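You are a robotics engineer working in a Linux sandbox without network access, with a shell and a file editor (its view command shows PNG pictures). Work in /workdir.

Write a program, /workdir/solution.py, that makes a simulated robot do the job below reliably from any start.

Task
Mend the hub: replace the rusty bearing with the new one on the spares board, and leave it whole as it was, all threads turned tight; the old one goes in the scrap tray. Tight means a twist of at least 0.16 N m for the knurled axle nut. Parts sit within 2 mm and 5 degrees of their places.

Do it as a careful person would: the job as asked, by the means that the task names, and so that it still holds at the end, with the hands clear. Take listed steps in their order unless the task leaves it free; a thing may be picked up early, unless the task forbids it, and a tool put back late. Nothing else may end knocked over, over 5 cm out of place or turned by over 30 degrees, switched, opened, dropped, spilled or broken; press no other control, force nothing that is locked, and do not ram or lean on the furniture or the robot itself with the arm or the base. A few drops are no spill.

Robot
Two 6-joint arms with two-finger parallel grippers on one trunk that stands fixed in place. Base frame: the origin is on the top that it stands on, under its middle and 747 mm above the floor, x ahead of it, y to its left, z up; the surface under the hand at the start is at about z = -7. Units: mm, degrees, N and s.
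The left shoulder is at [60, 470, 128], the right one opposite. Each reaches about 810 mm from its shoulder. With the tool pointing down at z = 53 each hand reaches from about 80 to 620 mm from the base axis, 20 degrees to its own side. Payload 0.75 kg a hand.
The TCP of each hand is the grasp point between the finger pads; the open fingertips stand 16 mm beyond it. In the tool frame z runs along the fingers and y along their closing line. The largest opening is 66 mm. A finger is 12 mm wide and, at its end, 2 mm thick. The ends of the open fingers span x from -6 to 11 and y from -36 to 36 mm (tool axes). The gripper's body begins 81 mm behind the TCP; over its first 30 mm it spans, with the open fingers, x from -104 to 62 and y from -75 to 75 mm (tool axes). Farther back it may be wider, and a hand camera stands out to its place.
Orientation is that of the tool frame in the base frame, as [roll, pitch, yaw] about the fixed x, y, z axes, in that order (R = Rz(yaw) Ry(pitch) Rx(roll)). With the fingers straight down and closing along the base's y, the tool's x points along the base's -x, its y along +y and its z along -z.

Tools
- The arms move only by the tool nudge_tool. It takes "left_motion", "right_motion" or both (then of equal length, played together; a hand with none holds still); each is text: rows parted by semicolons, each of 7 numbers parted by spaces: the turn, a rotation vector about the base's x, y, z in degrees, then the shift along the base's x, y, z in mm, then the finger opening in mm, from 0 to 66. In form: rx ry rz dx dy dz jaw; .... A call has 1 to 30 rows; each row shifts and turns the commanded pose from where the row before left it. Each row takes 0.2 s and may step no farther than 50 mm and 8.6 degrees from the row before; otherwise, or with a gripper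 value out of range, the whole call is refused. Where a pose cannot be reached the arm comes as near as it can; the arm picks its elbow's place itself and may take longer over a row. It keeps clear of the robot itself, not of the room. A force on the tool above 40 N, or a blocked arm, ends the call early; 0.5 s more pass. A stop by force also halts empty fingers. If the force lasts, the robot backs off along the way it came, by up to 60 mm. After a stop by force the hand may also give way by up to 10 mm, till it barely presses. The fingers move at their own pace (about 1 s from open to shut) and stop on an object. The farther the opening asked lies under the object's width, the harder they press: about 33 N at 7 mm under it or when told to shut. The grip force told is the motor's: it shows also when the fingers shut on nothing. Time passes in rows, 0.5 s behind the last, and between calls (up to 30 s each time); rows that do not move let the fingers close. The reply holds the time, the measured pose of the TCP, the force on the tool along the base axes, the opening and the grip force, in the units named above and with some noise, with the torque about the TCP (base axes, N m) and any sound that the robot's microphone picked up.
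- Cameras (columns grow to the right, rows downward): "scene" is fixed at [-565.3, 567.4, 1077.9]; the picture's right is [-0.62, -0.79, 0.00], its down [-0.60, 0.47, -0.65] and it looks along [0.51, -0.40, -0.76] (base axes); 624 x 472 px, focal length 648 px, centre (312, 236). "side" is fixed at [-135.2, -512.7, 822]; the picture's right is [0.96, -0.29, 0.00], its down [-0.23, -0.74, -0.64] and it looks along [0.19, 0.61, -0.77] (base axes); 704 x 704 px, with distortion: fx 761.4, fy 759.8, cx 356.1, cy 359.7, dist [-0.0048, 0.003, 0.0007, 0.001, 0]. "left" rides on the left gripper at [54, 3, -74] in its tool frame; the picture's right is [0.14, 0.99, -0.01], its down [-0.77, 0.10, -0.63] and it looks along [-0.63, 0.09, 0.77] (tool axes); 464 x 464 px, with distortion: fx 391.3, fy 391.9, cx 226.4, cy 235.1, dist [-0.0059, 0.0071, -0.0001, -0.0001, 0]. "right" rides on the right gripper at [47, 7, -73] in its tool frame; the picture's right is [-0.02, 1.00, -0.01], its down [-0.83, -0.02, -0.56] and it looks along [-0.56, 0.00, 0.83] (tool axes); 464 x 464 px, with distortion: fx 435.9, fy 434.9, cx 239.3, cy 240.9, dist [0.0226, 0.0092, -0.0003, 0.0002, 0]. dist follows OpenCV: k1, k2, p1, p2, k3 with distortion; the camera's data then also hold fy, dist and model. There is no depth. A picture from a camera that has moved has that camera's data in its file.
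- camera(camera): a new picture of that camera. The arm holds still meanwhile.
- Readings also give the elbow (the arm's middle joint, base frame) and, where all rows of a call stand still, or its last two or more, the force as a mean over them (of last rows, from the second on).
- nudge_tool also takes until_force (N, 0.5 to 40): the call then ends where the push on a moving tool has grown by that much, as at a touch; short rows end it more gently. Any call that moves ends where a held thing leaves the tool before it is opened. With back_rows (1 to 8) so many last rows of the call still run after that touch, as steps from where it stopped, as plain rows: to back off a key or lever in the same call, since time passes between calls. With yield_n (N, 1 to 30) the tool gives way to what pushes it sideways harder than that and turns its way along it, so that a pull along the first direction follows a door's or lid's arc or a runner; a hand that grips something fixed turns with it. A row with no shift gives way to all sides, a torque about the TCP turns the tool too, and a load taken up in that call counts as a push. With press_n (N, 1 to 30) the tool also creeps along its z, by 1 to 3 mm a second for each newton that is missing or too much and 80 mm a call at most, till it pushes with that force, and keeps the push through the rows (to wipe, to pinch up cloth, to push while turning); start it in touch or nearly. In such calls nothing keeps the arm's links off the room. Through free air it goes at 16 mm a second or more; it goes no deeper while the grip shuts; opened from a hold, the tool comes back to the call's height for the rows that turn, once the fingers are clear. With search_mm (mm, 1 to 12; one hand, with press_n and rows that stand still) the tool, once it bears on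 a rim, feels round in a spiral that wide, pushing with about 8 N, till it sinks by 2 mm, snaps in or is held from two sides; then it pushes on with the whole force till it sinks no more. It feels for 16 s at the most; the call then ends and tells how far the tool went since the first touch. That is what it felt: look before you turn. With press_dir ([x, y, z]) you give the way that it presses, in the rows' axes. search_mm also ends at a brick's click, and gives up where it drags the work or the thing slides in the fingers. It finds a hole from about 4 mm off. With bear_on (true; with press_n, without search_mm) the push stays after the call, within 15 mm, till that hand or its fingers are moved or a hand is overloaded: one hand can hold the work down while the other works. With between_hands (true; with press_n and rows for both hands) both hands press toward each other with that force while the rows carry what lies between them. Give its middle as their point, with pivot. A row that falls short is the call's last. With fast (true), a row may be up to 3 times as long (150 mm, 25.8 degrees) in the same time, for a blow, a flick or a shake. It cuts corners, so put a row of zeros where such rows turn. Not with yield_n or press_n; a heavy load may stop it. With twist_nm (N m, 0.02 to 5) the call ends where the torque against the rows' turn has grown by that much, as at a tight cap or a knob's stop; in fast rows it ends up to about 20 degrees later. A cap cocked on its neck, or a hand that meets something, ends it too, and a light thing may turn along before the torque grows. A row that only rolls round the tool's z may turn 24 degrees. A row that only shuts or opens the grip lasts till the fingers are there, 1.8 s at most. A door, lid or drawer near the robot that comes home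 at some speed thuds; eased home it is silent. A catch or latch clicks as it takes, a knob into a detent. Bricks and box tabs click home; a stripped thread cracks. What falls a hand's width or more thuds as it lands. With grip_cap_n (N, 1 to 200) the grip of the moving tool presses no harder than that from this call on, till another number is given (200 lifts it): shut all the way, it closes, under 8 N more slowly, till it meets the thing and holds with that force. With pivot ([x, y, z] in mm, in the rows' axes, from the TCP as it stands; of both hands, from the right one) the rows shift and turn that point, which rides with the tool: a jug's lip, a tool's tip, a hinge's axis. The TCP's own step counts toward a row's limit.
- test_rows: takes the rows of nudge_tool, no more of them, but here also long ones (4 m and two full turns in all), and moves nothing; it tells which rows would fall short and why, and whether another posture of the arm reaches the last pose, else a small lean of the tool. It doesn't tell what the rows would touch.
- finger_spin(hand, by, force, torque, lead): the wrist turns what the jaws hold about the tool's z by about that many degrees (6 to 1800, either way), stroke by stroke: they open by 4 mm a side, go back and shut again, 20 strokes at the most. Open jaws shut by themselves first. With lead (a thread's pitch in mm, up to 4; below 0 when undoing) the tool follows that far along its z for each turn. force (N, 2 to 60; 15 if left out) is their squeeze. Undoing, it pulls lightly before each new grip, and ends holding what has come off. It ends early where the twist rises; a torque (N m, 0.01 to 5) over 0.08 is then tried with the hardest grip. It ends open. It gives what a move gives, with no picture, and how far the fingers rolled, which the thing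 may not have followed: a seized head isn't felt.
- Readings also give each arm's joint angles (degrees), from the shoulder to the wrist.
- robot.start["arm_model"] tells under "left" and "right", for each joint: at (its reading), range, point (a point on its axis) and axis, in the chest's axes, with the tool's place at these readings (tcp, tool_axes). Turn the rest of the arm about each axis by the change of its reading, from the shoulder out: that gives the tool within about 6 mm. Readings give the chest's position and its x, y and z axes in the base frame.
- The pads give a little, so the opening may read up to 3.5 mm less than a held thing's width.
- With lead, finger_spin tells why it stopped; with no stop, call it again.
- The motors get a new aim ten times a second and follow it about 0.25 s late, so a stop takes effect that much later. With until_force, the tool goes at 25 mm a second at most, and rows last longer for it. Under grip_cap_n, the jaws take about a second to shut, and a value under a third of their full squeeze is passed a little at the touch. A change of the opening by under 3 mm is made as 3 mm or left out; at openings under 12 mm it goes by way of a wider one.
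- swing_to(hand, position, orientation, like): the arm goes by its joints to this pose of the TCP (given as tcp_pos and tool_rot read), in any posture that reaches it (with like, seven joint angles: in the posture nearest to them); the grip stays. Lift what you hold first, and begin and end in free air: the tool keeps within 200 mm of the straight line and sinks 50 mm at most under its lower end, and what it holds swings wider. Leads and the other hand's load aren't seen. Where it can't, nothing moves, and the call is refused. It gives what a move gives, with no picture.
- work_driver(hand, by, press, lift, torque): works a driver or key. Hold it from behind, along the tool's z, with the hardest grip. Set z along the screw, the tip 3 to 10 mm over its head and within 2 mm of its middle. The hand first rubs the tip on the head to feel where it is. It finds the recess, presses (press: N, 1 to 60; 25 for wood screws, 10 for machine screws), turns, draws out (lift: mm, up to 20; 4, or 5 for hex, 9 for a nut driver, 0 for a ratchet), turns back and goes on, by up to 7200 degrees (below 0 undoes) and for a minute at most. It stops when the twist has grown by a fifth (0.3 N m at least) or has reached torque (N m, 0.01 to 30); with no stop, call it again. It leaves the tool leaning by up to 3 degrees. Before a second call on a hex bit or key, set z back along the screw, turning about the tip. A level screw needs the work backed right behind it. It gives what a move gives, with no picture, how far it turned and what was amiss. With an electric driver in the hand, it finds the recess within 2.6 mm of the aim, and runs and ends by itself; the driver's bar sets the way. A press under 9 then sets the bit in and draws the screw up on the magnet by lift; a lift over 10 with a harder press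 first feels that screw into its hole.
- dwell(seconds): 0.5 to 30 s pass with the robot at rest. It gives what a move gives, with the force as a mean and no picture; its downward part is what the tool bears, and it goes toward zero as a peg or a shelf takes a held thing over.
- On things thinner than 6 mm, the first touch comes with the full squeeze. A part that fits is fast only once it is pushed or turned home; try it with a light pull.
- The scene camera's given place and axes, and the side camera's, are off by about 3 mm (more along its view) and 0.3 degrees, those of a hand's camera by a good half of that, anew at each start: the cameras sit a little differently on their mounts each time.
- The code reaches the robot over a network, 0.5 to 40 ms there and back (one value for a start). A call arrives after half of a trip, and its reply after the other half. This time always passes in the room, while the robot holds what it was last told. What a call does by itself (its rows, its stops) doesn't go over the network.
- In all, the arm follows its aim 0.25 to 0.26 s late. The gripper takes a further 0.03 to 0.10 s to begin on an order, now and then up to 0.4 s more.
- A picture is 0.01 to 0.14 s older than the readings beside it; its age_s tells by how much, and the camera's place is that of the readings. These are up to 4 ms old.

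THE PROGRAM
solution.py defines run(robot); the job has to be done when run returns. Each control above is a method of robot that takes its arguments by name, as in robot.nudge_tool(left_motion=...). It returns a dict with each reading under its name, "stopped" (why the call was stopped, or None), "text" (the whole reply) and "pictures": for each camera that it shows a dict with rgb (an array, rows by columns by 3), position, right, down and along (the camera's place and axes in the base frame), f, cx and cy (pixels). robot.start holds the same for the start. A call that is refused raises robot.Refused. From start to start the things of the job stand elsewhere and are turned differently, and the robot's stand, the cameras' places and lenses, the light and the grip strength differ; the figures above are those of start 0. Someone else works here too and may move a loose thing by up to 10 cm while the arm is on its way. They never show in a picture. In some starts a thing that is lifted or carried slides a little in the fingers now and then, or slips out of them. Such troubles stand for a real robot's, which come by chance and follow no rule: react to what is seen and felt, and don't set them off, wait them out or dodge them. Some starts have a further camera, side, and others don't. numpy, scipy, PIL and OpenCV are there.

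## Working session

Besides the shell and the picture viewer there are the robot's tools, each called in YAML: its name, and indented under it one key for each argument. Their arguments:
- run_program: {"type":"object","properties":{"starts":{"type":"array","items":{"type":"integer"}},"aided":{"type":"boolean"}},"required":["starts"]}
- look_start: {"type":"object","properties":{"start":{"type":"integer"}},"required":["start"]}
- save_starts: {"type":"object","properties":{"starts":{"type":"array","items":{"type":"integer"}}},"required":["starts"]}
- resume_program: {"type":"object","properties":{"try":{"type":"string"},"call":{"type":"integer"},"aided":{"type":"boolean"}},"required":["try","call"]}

Start 0 reads:
time_s: 0.0
left_tcp_pos: [272.8, 225.8, 313.2]
left_tool_rot: [179.3, -0.5, 179.9]
left_force: [0.9, -0.6, 0.5]
left_moment: [-0.06, -0.02, 0.02]
left_grip_width: 65.9
left_finger_force: 0.0
left_joint angles: [48.9, -4.0, 0.0, 78.3, 0.0, 106.7, 48.8]
left_elbow: [85.0, 441.0, 431.1]
right_tcp_pos: [282.3, -60.0, 268.4]
right_tool_rot: [-179.1, -0.5, -179.7]
right_force: [-0.8, -4.1, -2.6]
right_moment: [0.03, -0.06, 0.0]
right_grip_width: 65.9
right_finger_force: 0.2
right_joint angles: [61.5, 26.3, 0.0, 44.7, 0.0, 110.0, 61.2]
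right_elbow: [149.1, -305.9, 370.9]
chest position: [-0.1, -0.0, 128.0]
chest axes: [[1.0, 0.0, 0.0], [0.0, 1.0, 0.0], [0.0, 0.0, 1.0]]
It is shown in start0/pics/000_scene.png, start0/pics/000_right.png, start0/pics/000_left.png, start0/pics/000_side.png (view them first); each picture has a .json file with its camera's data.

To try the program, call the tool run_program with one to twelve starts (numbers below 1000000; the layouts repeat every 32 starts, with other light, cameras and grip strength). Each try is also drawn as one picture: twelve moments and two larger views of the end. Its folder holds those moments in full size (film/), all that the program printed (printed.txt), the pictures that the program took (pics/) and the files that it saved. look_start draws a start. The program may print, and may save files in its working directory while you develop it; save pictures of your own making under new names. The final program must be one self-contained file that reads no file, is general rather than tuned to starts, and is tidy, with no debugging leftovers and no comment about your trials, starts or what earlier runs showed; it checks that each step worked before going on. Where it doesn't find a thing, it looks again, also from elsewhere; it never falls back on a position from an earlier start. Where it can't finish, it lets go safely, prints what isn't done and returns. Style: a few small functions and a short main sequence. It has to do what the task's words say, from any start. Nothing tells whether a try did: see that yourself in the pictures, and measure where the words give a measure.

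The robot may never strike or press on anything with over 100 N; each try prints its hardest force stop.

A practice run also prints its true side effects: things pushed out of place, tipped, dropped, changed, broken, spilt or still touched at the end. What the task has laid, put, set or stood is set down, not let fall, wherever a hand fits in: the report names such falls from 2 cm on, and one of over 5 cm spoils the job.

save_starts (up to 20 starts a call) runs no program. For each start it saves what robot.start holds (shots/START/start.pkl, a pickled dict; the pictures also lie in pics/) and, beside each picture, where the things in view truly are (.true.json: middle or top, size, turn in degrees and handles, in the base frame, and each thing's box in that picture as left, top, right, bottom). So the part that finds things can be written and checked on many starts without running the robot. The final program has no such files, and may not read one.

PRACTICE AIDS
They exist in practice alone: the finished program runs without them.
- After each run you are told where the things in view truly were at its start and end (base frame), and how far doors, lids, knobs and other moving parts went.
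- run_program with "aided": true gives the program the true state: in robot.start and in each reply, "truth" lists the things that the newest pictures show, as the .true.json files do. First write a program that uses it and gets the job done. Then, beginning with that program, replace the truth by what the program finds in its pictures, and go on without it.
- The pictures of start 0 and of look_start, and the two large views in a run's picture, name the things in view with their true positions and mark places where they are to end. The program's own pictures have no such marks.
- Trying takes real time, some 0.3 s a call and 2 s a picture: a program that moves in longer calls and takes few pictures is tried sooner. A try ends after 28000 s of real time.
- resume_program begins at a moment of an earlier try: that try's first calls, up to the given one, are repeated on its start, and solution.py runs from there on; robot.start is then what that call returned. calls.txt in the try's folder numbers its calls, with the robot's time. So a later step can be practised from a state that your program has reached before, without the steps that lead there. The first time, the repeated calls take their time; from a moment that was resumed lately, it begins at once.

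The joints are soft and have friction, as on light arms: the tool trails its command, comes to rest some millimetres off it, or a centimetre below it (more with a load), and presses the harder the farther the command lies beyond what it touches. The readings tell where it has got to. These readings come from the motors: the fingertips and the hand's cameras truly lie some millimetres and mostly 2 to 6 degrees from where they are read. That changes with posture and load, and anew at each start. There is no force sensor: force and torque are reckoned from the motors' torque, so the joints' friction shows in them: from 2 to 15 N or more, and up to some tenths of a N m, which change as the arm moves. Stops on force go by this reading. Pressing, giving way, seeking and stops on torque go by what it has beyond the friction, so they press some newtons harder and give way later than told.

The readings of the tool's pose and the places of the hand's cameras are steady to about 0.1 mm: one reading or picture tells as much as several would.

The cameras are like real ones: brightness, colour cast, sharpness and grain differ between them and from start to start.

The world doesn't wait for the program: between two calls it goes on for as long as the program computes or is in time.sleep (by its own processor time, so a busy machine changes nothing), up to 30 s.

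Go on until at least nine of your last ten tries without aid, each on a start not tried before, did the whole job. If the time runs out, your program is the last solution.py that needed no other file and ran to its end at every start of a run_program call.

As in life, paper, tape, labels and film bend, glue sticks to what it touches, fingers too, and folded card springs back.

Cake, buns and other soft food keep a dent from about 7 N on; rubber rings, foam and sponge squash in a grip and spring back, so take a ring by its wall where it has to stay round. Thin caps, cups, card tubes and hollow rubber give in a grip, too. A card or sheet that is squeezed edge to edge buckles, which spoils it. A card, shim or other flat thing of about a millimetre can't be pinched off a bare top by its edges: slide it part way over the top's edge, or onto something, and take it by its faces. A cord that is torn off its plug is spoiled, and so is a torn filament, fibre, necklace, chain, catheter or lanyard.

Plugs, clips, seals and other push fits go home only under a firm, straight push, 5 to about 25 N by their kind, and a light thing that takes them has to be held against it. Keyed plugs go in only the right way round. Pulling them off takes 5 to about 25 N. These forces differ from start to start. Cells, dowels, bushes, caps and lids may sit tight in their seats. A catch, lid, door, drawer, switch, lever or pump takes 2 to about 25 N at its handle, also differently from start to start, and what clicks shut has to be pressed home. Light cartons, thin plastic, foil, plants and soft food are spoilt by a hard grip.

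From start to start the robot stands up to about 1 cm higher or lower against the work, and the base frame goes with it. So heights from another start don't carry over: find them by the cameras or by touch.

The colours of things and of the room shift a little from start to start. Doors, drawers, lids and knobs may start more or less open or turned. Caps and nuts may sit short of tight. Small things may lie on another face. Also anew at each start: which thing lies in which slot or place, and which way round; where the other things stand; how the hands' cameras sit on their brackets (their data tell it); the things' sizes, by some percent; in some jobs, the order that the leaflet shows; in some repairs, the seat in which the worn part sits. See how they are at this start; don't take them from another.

```bash
cd /workdir && ls -laR . | head -50 && for f in start0/pics/*.json; do echo $f; cat $f; echo; done; nproc; python3 -c "import cv2, scipy, numpy; print(cv2.__version__, scipy.__version__, numpy.__version__)"
```

```text
.:
total 16
drwxr-xr-x  4 agent agent 4096 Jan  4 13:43 .
drwxr-xr-x 22 root  root  4096 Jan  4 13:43 ..
drwxr-xr-x  2 agent agent 4096 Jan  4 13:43 pics
drwxr-xr-x  3 agent agent 4096 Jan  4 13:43 start0

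./pics:
total 8
drwxr-xr-x 2 agent agent 4096 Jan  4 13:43 .
drwxr-xr-x 4 agent agent 4096 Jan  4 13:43 ..

./start0:
total 12
drwxr-xr-x 3 agent agent 4096 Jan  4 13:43 .
drwxr-xr-x 4 agent agent 4096 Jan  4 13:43 ..
drwxr-xr-x 2 agent agent 4096 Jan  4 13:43 pics

./start0/pics:
total 1736
drwxr-xr-x 2 agent agent   4096 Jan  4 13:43 .
drwxr-xr-x 3 agent agent   4096 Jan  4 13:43 ..
-rw-r--r-- 1 agent agent    275 Jan  1  1970 000_left.json
-rw-r--r-- 1 agent agent 281007 Jan  1  1970 000_left.png
-rw-r--r-- 1 agent agent    273 Jan  1  1970 000_right.json
-rw-r--r-- 1 agent agent 278221 Jan  1  1970 000_right.png
-rw-r--r-- 1 agent agent    196 Jan  1  1970 000_scene.json
-rw-r--r-- 1 agent agent 483376 Jan  1  1970 000_scene.png
-rw-r--r-- 1 agent agent    272 Jan  1  1970 000_side.json
-rw-r--r-- 1 agent agent 700933 Jan  1  1970 000_side.png
start0/pics/000_left.json
{"position": [220.7, 228.2, 387.8], "right": [-0.1356, 0.9905, 0.0223], "down": [0.7731, 0.0917, 0.6277], "along": [0.6198, 0.1023, -0.7781], "f": 391.3, "cx": 226.4, "cy": 235.1, "fy": 391.9, "dist": [-0.0059, 0.0071, -0.0001, -0.0001, 0], "model": "radial", "age_s": 0.029}
start0/pics/000_right.json
{"position": [234.9, -52.1, 341.8], "right": [0.0103, 0.9999, -0.0072], "down": [0.834, -0.0046, 0.5517], "along": [0.5517, -0.0117, -0.834], "f": 435.9, "cx": 239.3, "cy": 240.9, "fy": 434.9, "dist": [0.0226, 0.0092, -0.0003, 0.0002, 0], "model": "radial", "age_s": 0.032}
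start0/pics/000_scene.json
{"position": [-565.3, 567.4, 1077.9], "right": [-0.6174, -0.7867, 0.0], "down": [-0.596, 0.4677, -0.6527], "along": [0.5135, -0.403, -0.7576], "f": 648.4, "cx": 312.0, "cy": 236.0, "age_s": 0.031}
start0/pics/000_side.json
{"position": [-135.2, -512.7, 822.0], "right": [0.9565, -0.2917, 0.0], "down": [-0.2253, -0.7389, -0.635], "along": [0.1852, 0.6074, -0.7725], "f": 761.4, "cx": 356.1, "cy": 359.7, "fy": 759.8, "dist": [-0.0048, 0.003, 0.0007, 0.001, 0], "model": "radial", "age_s": 0.026}
2
4.12.0 1.16.1 2.3.5
```

View /workdir/start0/pics/000_scene.png

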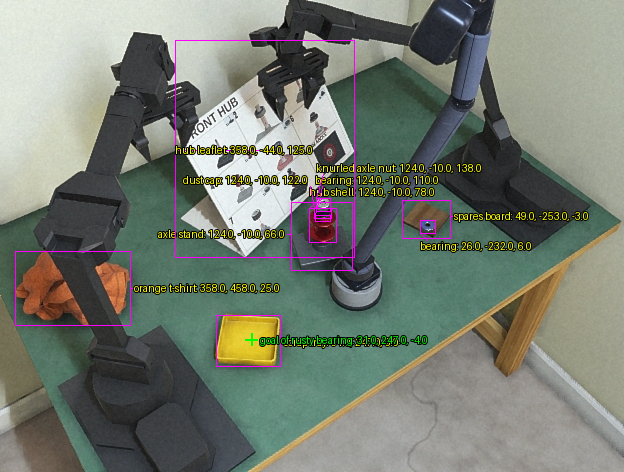

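View /workdir/start0/pics/000_right.png

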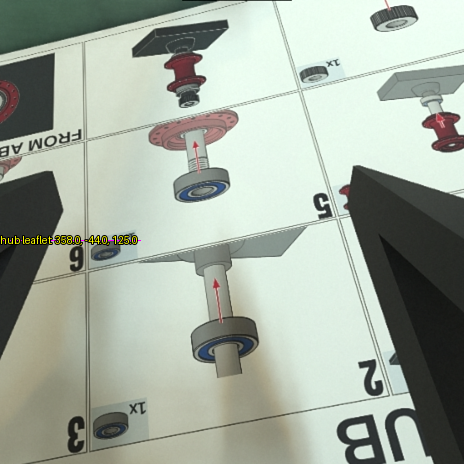

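View /workdir/start0/pics/000_left.png

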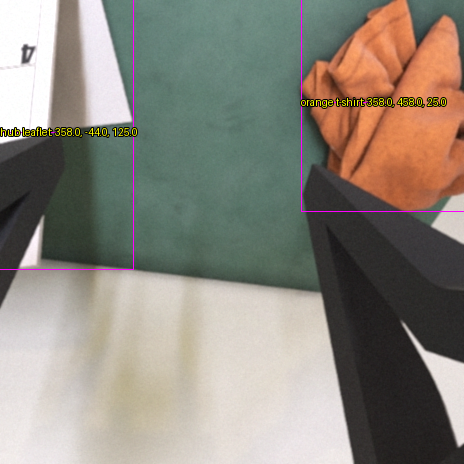

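View /workdir/start0/pics/000_side.png

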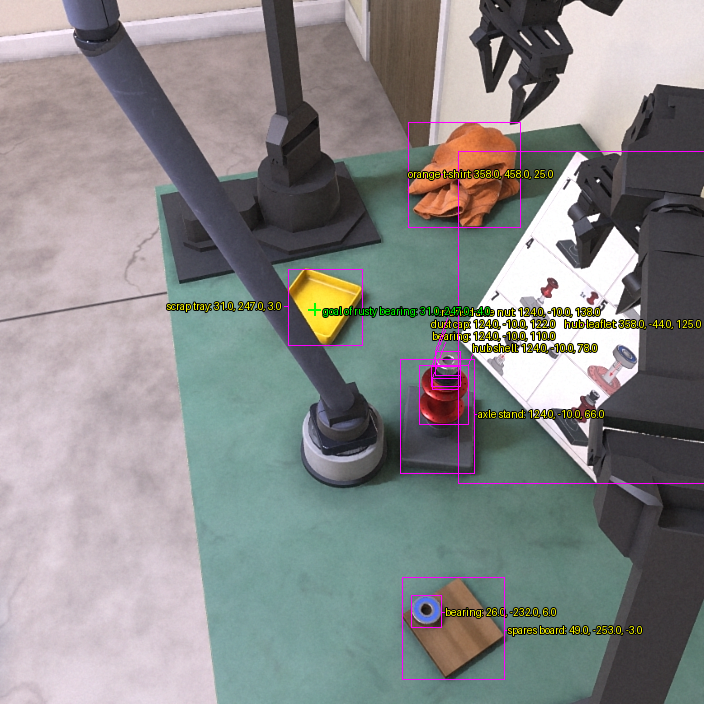

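save_starts:
  starts: [0,1,2,3,4,5,6,7,8,9,10,11,12,13,14,15]

```text
shots/0: start.pkl, pics/000_scene.true.json, pics/000_right.true.json, pics/000_left.true.json, pics/000_side.true.json
shots/1: start.pkl, pics/000_scene.true.json, pics/000_right.true.json, pics/000_left.true.json, pics/000_side.true.json
shots/2: start.pkl, pics/000_scene.true.json, pics/000_right.true.json, pics/000_left.true.json, pics/000_side.true.json
shots/3: start.pkl, pics/000_scene.true.json, pics/000_right.true.json, pics/000_left.true.json, pics/000_side.true.json
shots/4: start.pkl, pics/000_scene.true.json, pics/000_right.true.json, pics/000_left.true.json, pics/000_side.true.json
shots/5: start.pkl, pics/000_scene.true.json, pics/000_right.true.json, pics/000_left.true.json, pics/000_side.true.json
shots/6: start.pkl, pics/000_scene.true.json, pics/000_right.true.json, pics/000_left.true.json, pics/000_side.true.json
shots/7: start.pkl, pics/000_scene.true.json, pics/000_right.true.json, pics/000_left.true.json, pics/000_side.true.json
shots/8: start.pkl, pics/000_scene.true.json, pics/000_right.true.json, pics/000_left.true.json, pics/000_side.true.json
shots/9: start.pkl, pics/000_scene.true.json, pics/000_right.true.json, pics/000_left.true.json, pics/000_side.true.json
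shots/10: start.pkl, pics/000_scene.true.json, pics/000_right.true.json, pics/000_left.true.json, pics/000_side.true.json
shots/11: start.pkl, pics/000_scene.true.json, pics/000_right.true.json, pics/000_left.true.json, pics/000_side.true.json
shots/12: start.pkl, pics/000_scene.true.json, pics/000_right.true.json, pics/000_left.true.json, pics/000_side.true.json
shots/13: start.pkl, pics/000_scene.true.json, pics/000_right.true.json, pics/000_left.true.json, pics/000_side.true.json
shots/14: start.pkl, pics/000_scene.true.json, pics/000_right.true.json, pics/000_left.true.json, pics/000_side.true.json
shots/15: start.pkl, pics/000_scene.true.json, pics/000_right.true.json, pics/000_left.true.json, pics/000_side.true.json
```

```bash
cd /workdir && ls shots/0 shots/0/pics; cat shots/0/pics/000_scene.true.json; echo; python3 -c "
import pickle
s=pickle.load(open('shots/0/start.pkl','rb'))
for k,v in s.items():
    if k=='pictures':
        for c,p in v.items(): print(c,{a:(b if a!='rgb' else b.shape) for a,b in p.items()})
    else: print(k,repr(v))
"
```

```text
shots/0:
pics
start.pkl

shots/0/pics:
000_left.json
000_left.png
000_left.true.json
000_right.json
000_right.png
000_right.true.json
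000_scene.json
000_scene.png
000_scene.true.json
000_side.json
000_side.png
000_side.true.json
{"time_s": 0.0, "things": [{"name": "axle stand", "centre": [124.0, -10.0, 66.0], "size": [119.0, 89.0, 147.0], "yaw": -114.0, "tilt": 0, "foot_top_z": [-7.0, 139.0], "box": [291, 202, 352, 270]}, {"name": "bearing", "centre": [26.0, -232.0, 6.0], "size": [32.0, 31.0, 10.0], "yaw": -92.0, "tilt": 0, "foot_top_z": [1.0, 11.0], "box": [420, 220, 435, 233]}, {"name": "hub shell", "centre": [124.0, -10.0, 78.0], "size": [55.0, 55.0, 63.0], "yaw": -114.0, "tilt": 0, "foot_top_z": [46.0, 109.0], "box": [309, 208, 336, 242]}, {"name": "bearing", "centre": [124.0, -10.0, 110.0], "size": [32.0, 31.0, 10.0], "yaw": -114.0, "tilt": 0, "foot_top_z": [105.0, 115.0], "box": [315, 215, 330, 221]}, {"name": "dust cap", "centre": [124.0, -10.0, 122.0], "size": [34.0, 34.0, 13.0], "yaw": -114.0, "tilt": 0, "foot_top_z": [115.0, 128.0], "box": [314, 208, 331, 218]}, {"name": "knurled axle nut", "centre": [124.0, -10.0, 138.0], "size": [27.0, 25.0, 12.0], "yaw": 176.0, "tilt": 0, "foot_top_z": [132.0, 144.0], "box": [316, 198, 330, 211]}, {"name": "scrap tray", "top": [31.0, 247.0, -4.0], "size": [89.0, 103.0], "yaw": 138.0}, {"name": "hub leaflet", "centre": [358.0, -44.0, 125.0], "size": [420.0, 193.0, 265.0], "yaw": -74.0, "tilt": 0, "foot_top_z": [-7.0, 258.0], "box": [175, 40, 354, 257]}, {"name": "orange t-shirt", "centre": [358.0, 458.0, 25.0], "corners": [[241.0, 414.0, 5.0], [332.0, 349.0, -2.0], [458.0, 525.0, -3.0], [365.0, 561.0, 3.0]], "top_z": 101.0, "own_corners": [[348.0, 544.0, -6.0], [362.0, 466.0, -6.0], [257.0, 415.0, -6.0], [435.0, 511.0, -6.0]], "lies_open": 0.21, "neck": [325.0, 370.0, -5.0], "box": [15, 251, 130, 325]}, {"name": "scrap tray", "centre": [31.0, 247.0, 3.0], "size":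 [99.0, 112.0, 21.0], "yaw": -42.0, "tilt": 0, "foot_top_z": [-7.0, 13.0], "box": [216, 315, 280, 366]}, {"name": "spares board", "centre": [49.0, -253.0, -3.0], "size": [79.0, 79.0, 8.0], "yaw": -74.0, "tilt": 0, "foot_top_z": [-7.0, 1.0], "box": [402, 200, 450, 238]}]}
stopped None
text 'time_s: 0.0\nleft_tcp_pos: [272.8, 225.8, 313.2]\nleft_tool_rot: [179.3, -0.5, 179.9]\nleft_force: [0.9, -0.6, 0.5]\nleft_moment: [-0.06, -0.02, 0.02]\nleft_grip_width: 65.9\nleft_finger_force: 0.0\nleft_joint angles: [48.9, -4.0, 0.0, 78.3, 0.0, 106.7, 48.8]\nleft_elbow: [85.0, 441.0, 431.1]\nright_tcp_pos: [282.3, -60.0, 268.4]\nright_tool_rot: [-179.1, -0.5, -179.7]\nright_force: [-0.8, -4.1, -2.6]\nright_moment: [0.03, -0.06, 0.0]\nright_grip_width: 65.9\nright_finger_force: 0.2\nright_joint angles: [61.5, 26.3, 0.0, 44.7, 0.0, 110.0, 61.2]\nright_elbow: [149.1, -305.9, 370.9]\nchest position: [-0.1, -0.0, 128.0]\nchest axes: [[1.0, 0.0, 0.0], [0.0, 1.0, 0.0], [0.0, 0.0, 1.0]]'
time_s 0.0
left_tcp_pos [272.8, 225.8, 313.2]
left_tool_rot [179.3, -0.5, 179.9]
left_force [0.9, -0.6, 0.5]
left_moment [-0.06, -0.02, 0.02]
left_grip_width 65.9
left_finger_force 0.0
left_joint angles [48.9, -4.0, 0.0, 78.3, 0.0, 106.7, 48.8]
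left_elbow [85.0, 441.0, 431.1]
right_tcp_pos [282.3, -60.0, 268.4]
right_tool_rot [-179.1, -0.5, -179.7]
right_force [-0.8, -4.1, -2.6]
right_moment [0.03, -0.06, 0.0]
right_grip_width 65.9
right_finger_force 0.2
right_joint angles [61.5, 26.3, 0.0, 44.7, 0.0, 110.0, 61.2]
right_elbow [149.1, -305.9, 370.9]
chest position [-0.1, -0.0, 128.0]
chest axes [[1.0, 0.0, 0.0], [0.0, 1.0, 0.0], [0.0, 0.0, 1.0]]
scene {'position': array([-565.3,  567.4, 1077.9]), 'right': array([-0.6174, -0.7867,  0.    ]), 'down': array([-0.596 ,  0.4677, -0.6527]), 'along': array([ 0.5135, -0.403 , -0.7576]), 'f': 648.4, 'cx': 312.0, 'cy': 236.0, 'age_s': 0.031, 'rgb': (472, 624, 3)}
right {'position': array([234.9, -52.1, 341.8]), 'right': array([ 0.0103,  0.9999, -0.0072]), 'down': array([ 0.834 , -0.0046,  0.5517]), 'along': array([ 0.5517, -0.0117, -0.834 ]), 'f': 435.9, 'cx': 239.3, 'cy': 240.9, 'fy': 434.9, 'dist': array([ 0.0226,  0.0092, -0.0003,  0.0002,  0.    ]), 'model': 'radial', 'age_s': 0.032, 'rgb': (464, 464, 3)}
left {'position': array([220.7, 228.2, 387.8]), 'right': array([-0.1356,  0.9905,  0.0223]), 'down': array([0.7731, 0.0917, 0.6277]), 'along': array([ 0.6198,  0.1023, -0.7781]), 'f': 391.3, 'cx': 226.4, 'cy': 235.1, 'fy': 391.9, 'dist': array([-0.0059,  0.0071, -0.0001, -0.0001,  0.    ]), 'model': 'radial', 'age_s': 0.029, 'rgb': (464, 464, 3)}
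side {'position': array([-135.2, -512.7,  822. ]), 'right': array([ 0.9565, -0.2917,  0.    ]), 'down': array([-0.2253, -0.7389, -0.635 ]), 'along': array([ 0.1852,  0.6074, -0.7725]), 'f': 761.4, 'cx': 356.1, 'cy': 359.7, 'fy': 759.8, 'dist': array([-0.0048,  0.003 ,  0.0007,  0.001 ,  0.    ]), 'model': 'radial', 'age_s': 0.026, 'rgb': (704, 704, 3)}
arm_model {'left': {'at': [48.94, -4.04, 0.0, 78.27, -0.03, 106.68, 48.78], 'range': [[-175.0, 175.0], [-104.0, 70.0], [0.0, 0.0], [2.0, 178.0], [-175.0, 175.0], [-105.0, 126.0], [-175.0, 175.0]], 'point': [[60.0, 470.0, -48.0], [60.0, 470.0, 0.0], [60.0, 470.0, 0.0], [85.1, 441.2, 303.5], [211.5, 296.0, 357.8], [274.7, 223.4, 385.0], [273.7, 224.7, 280.3]], 'axis': [[0.0, 0.0, -1.0], [0.7541, 0.6568, 0.0], [0.0, 0.0, 0.0], [0.7541, 0.6568, 0.0], [-0.6321, 0.7257, -0.2718], [0.754, 0.6569, 0.0005], [0.01, -0.0123, 0.9999]], 'slides': [False, False, False, False, False, False, False], 'tcp': [272.8, 225.9, 185.3], 'tool_axes': [[-1.0, 0.0018, 0.0092], [0.0019, 0.9999, 0.0122], [-0.0092, 0.0123, -0.9999]]}, 'right': {'at': [61.53, 26.28, 0.0, 44.75, 0.04, 110.0, 61.24], 'range': [[-175.0, 175.0], [-104.0, 70.0], [0.0, 0.0], [2.0, 178.0], [-175.0, 175.0], [-105.0, 126.0], [-175.0, 175.0]], 'point': [[60.0, -470.0, -48.0], [60.0, -470.0, 0.0], [60.0, -470.0, 0.0], [148.8, -306.3, 242.7], [238.9, -140.0, 307.7], [284.0, -56.9, 340.2], [283.0, -58.5, 235.5]], 'axis': [[0.0, 0.0, 1.0], [-0.8791, 0.4767, 0.0], [0.0, 0.0, 0.0], [-0.8791, 0.4767, 0.0], [0.4508, 0.8313, 0.3251], [-0.8792, 0.4765, 0.0007], [-0.0092, -0.0155, -0.9998]], 'slides': [False, False, False, False, False, False, False], 'tcp': [282.2, -60.0, 140.5], 'tool_axes': [[-1.0, -0.0045, 0.0085], [-0.0047, 0.9999, -0.0155], [-0.0084, -0.0155, -0.9998]]}}
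```

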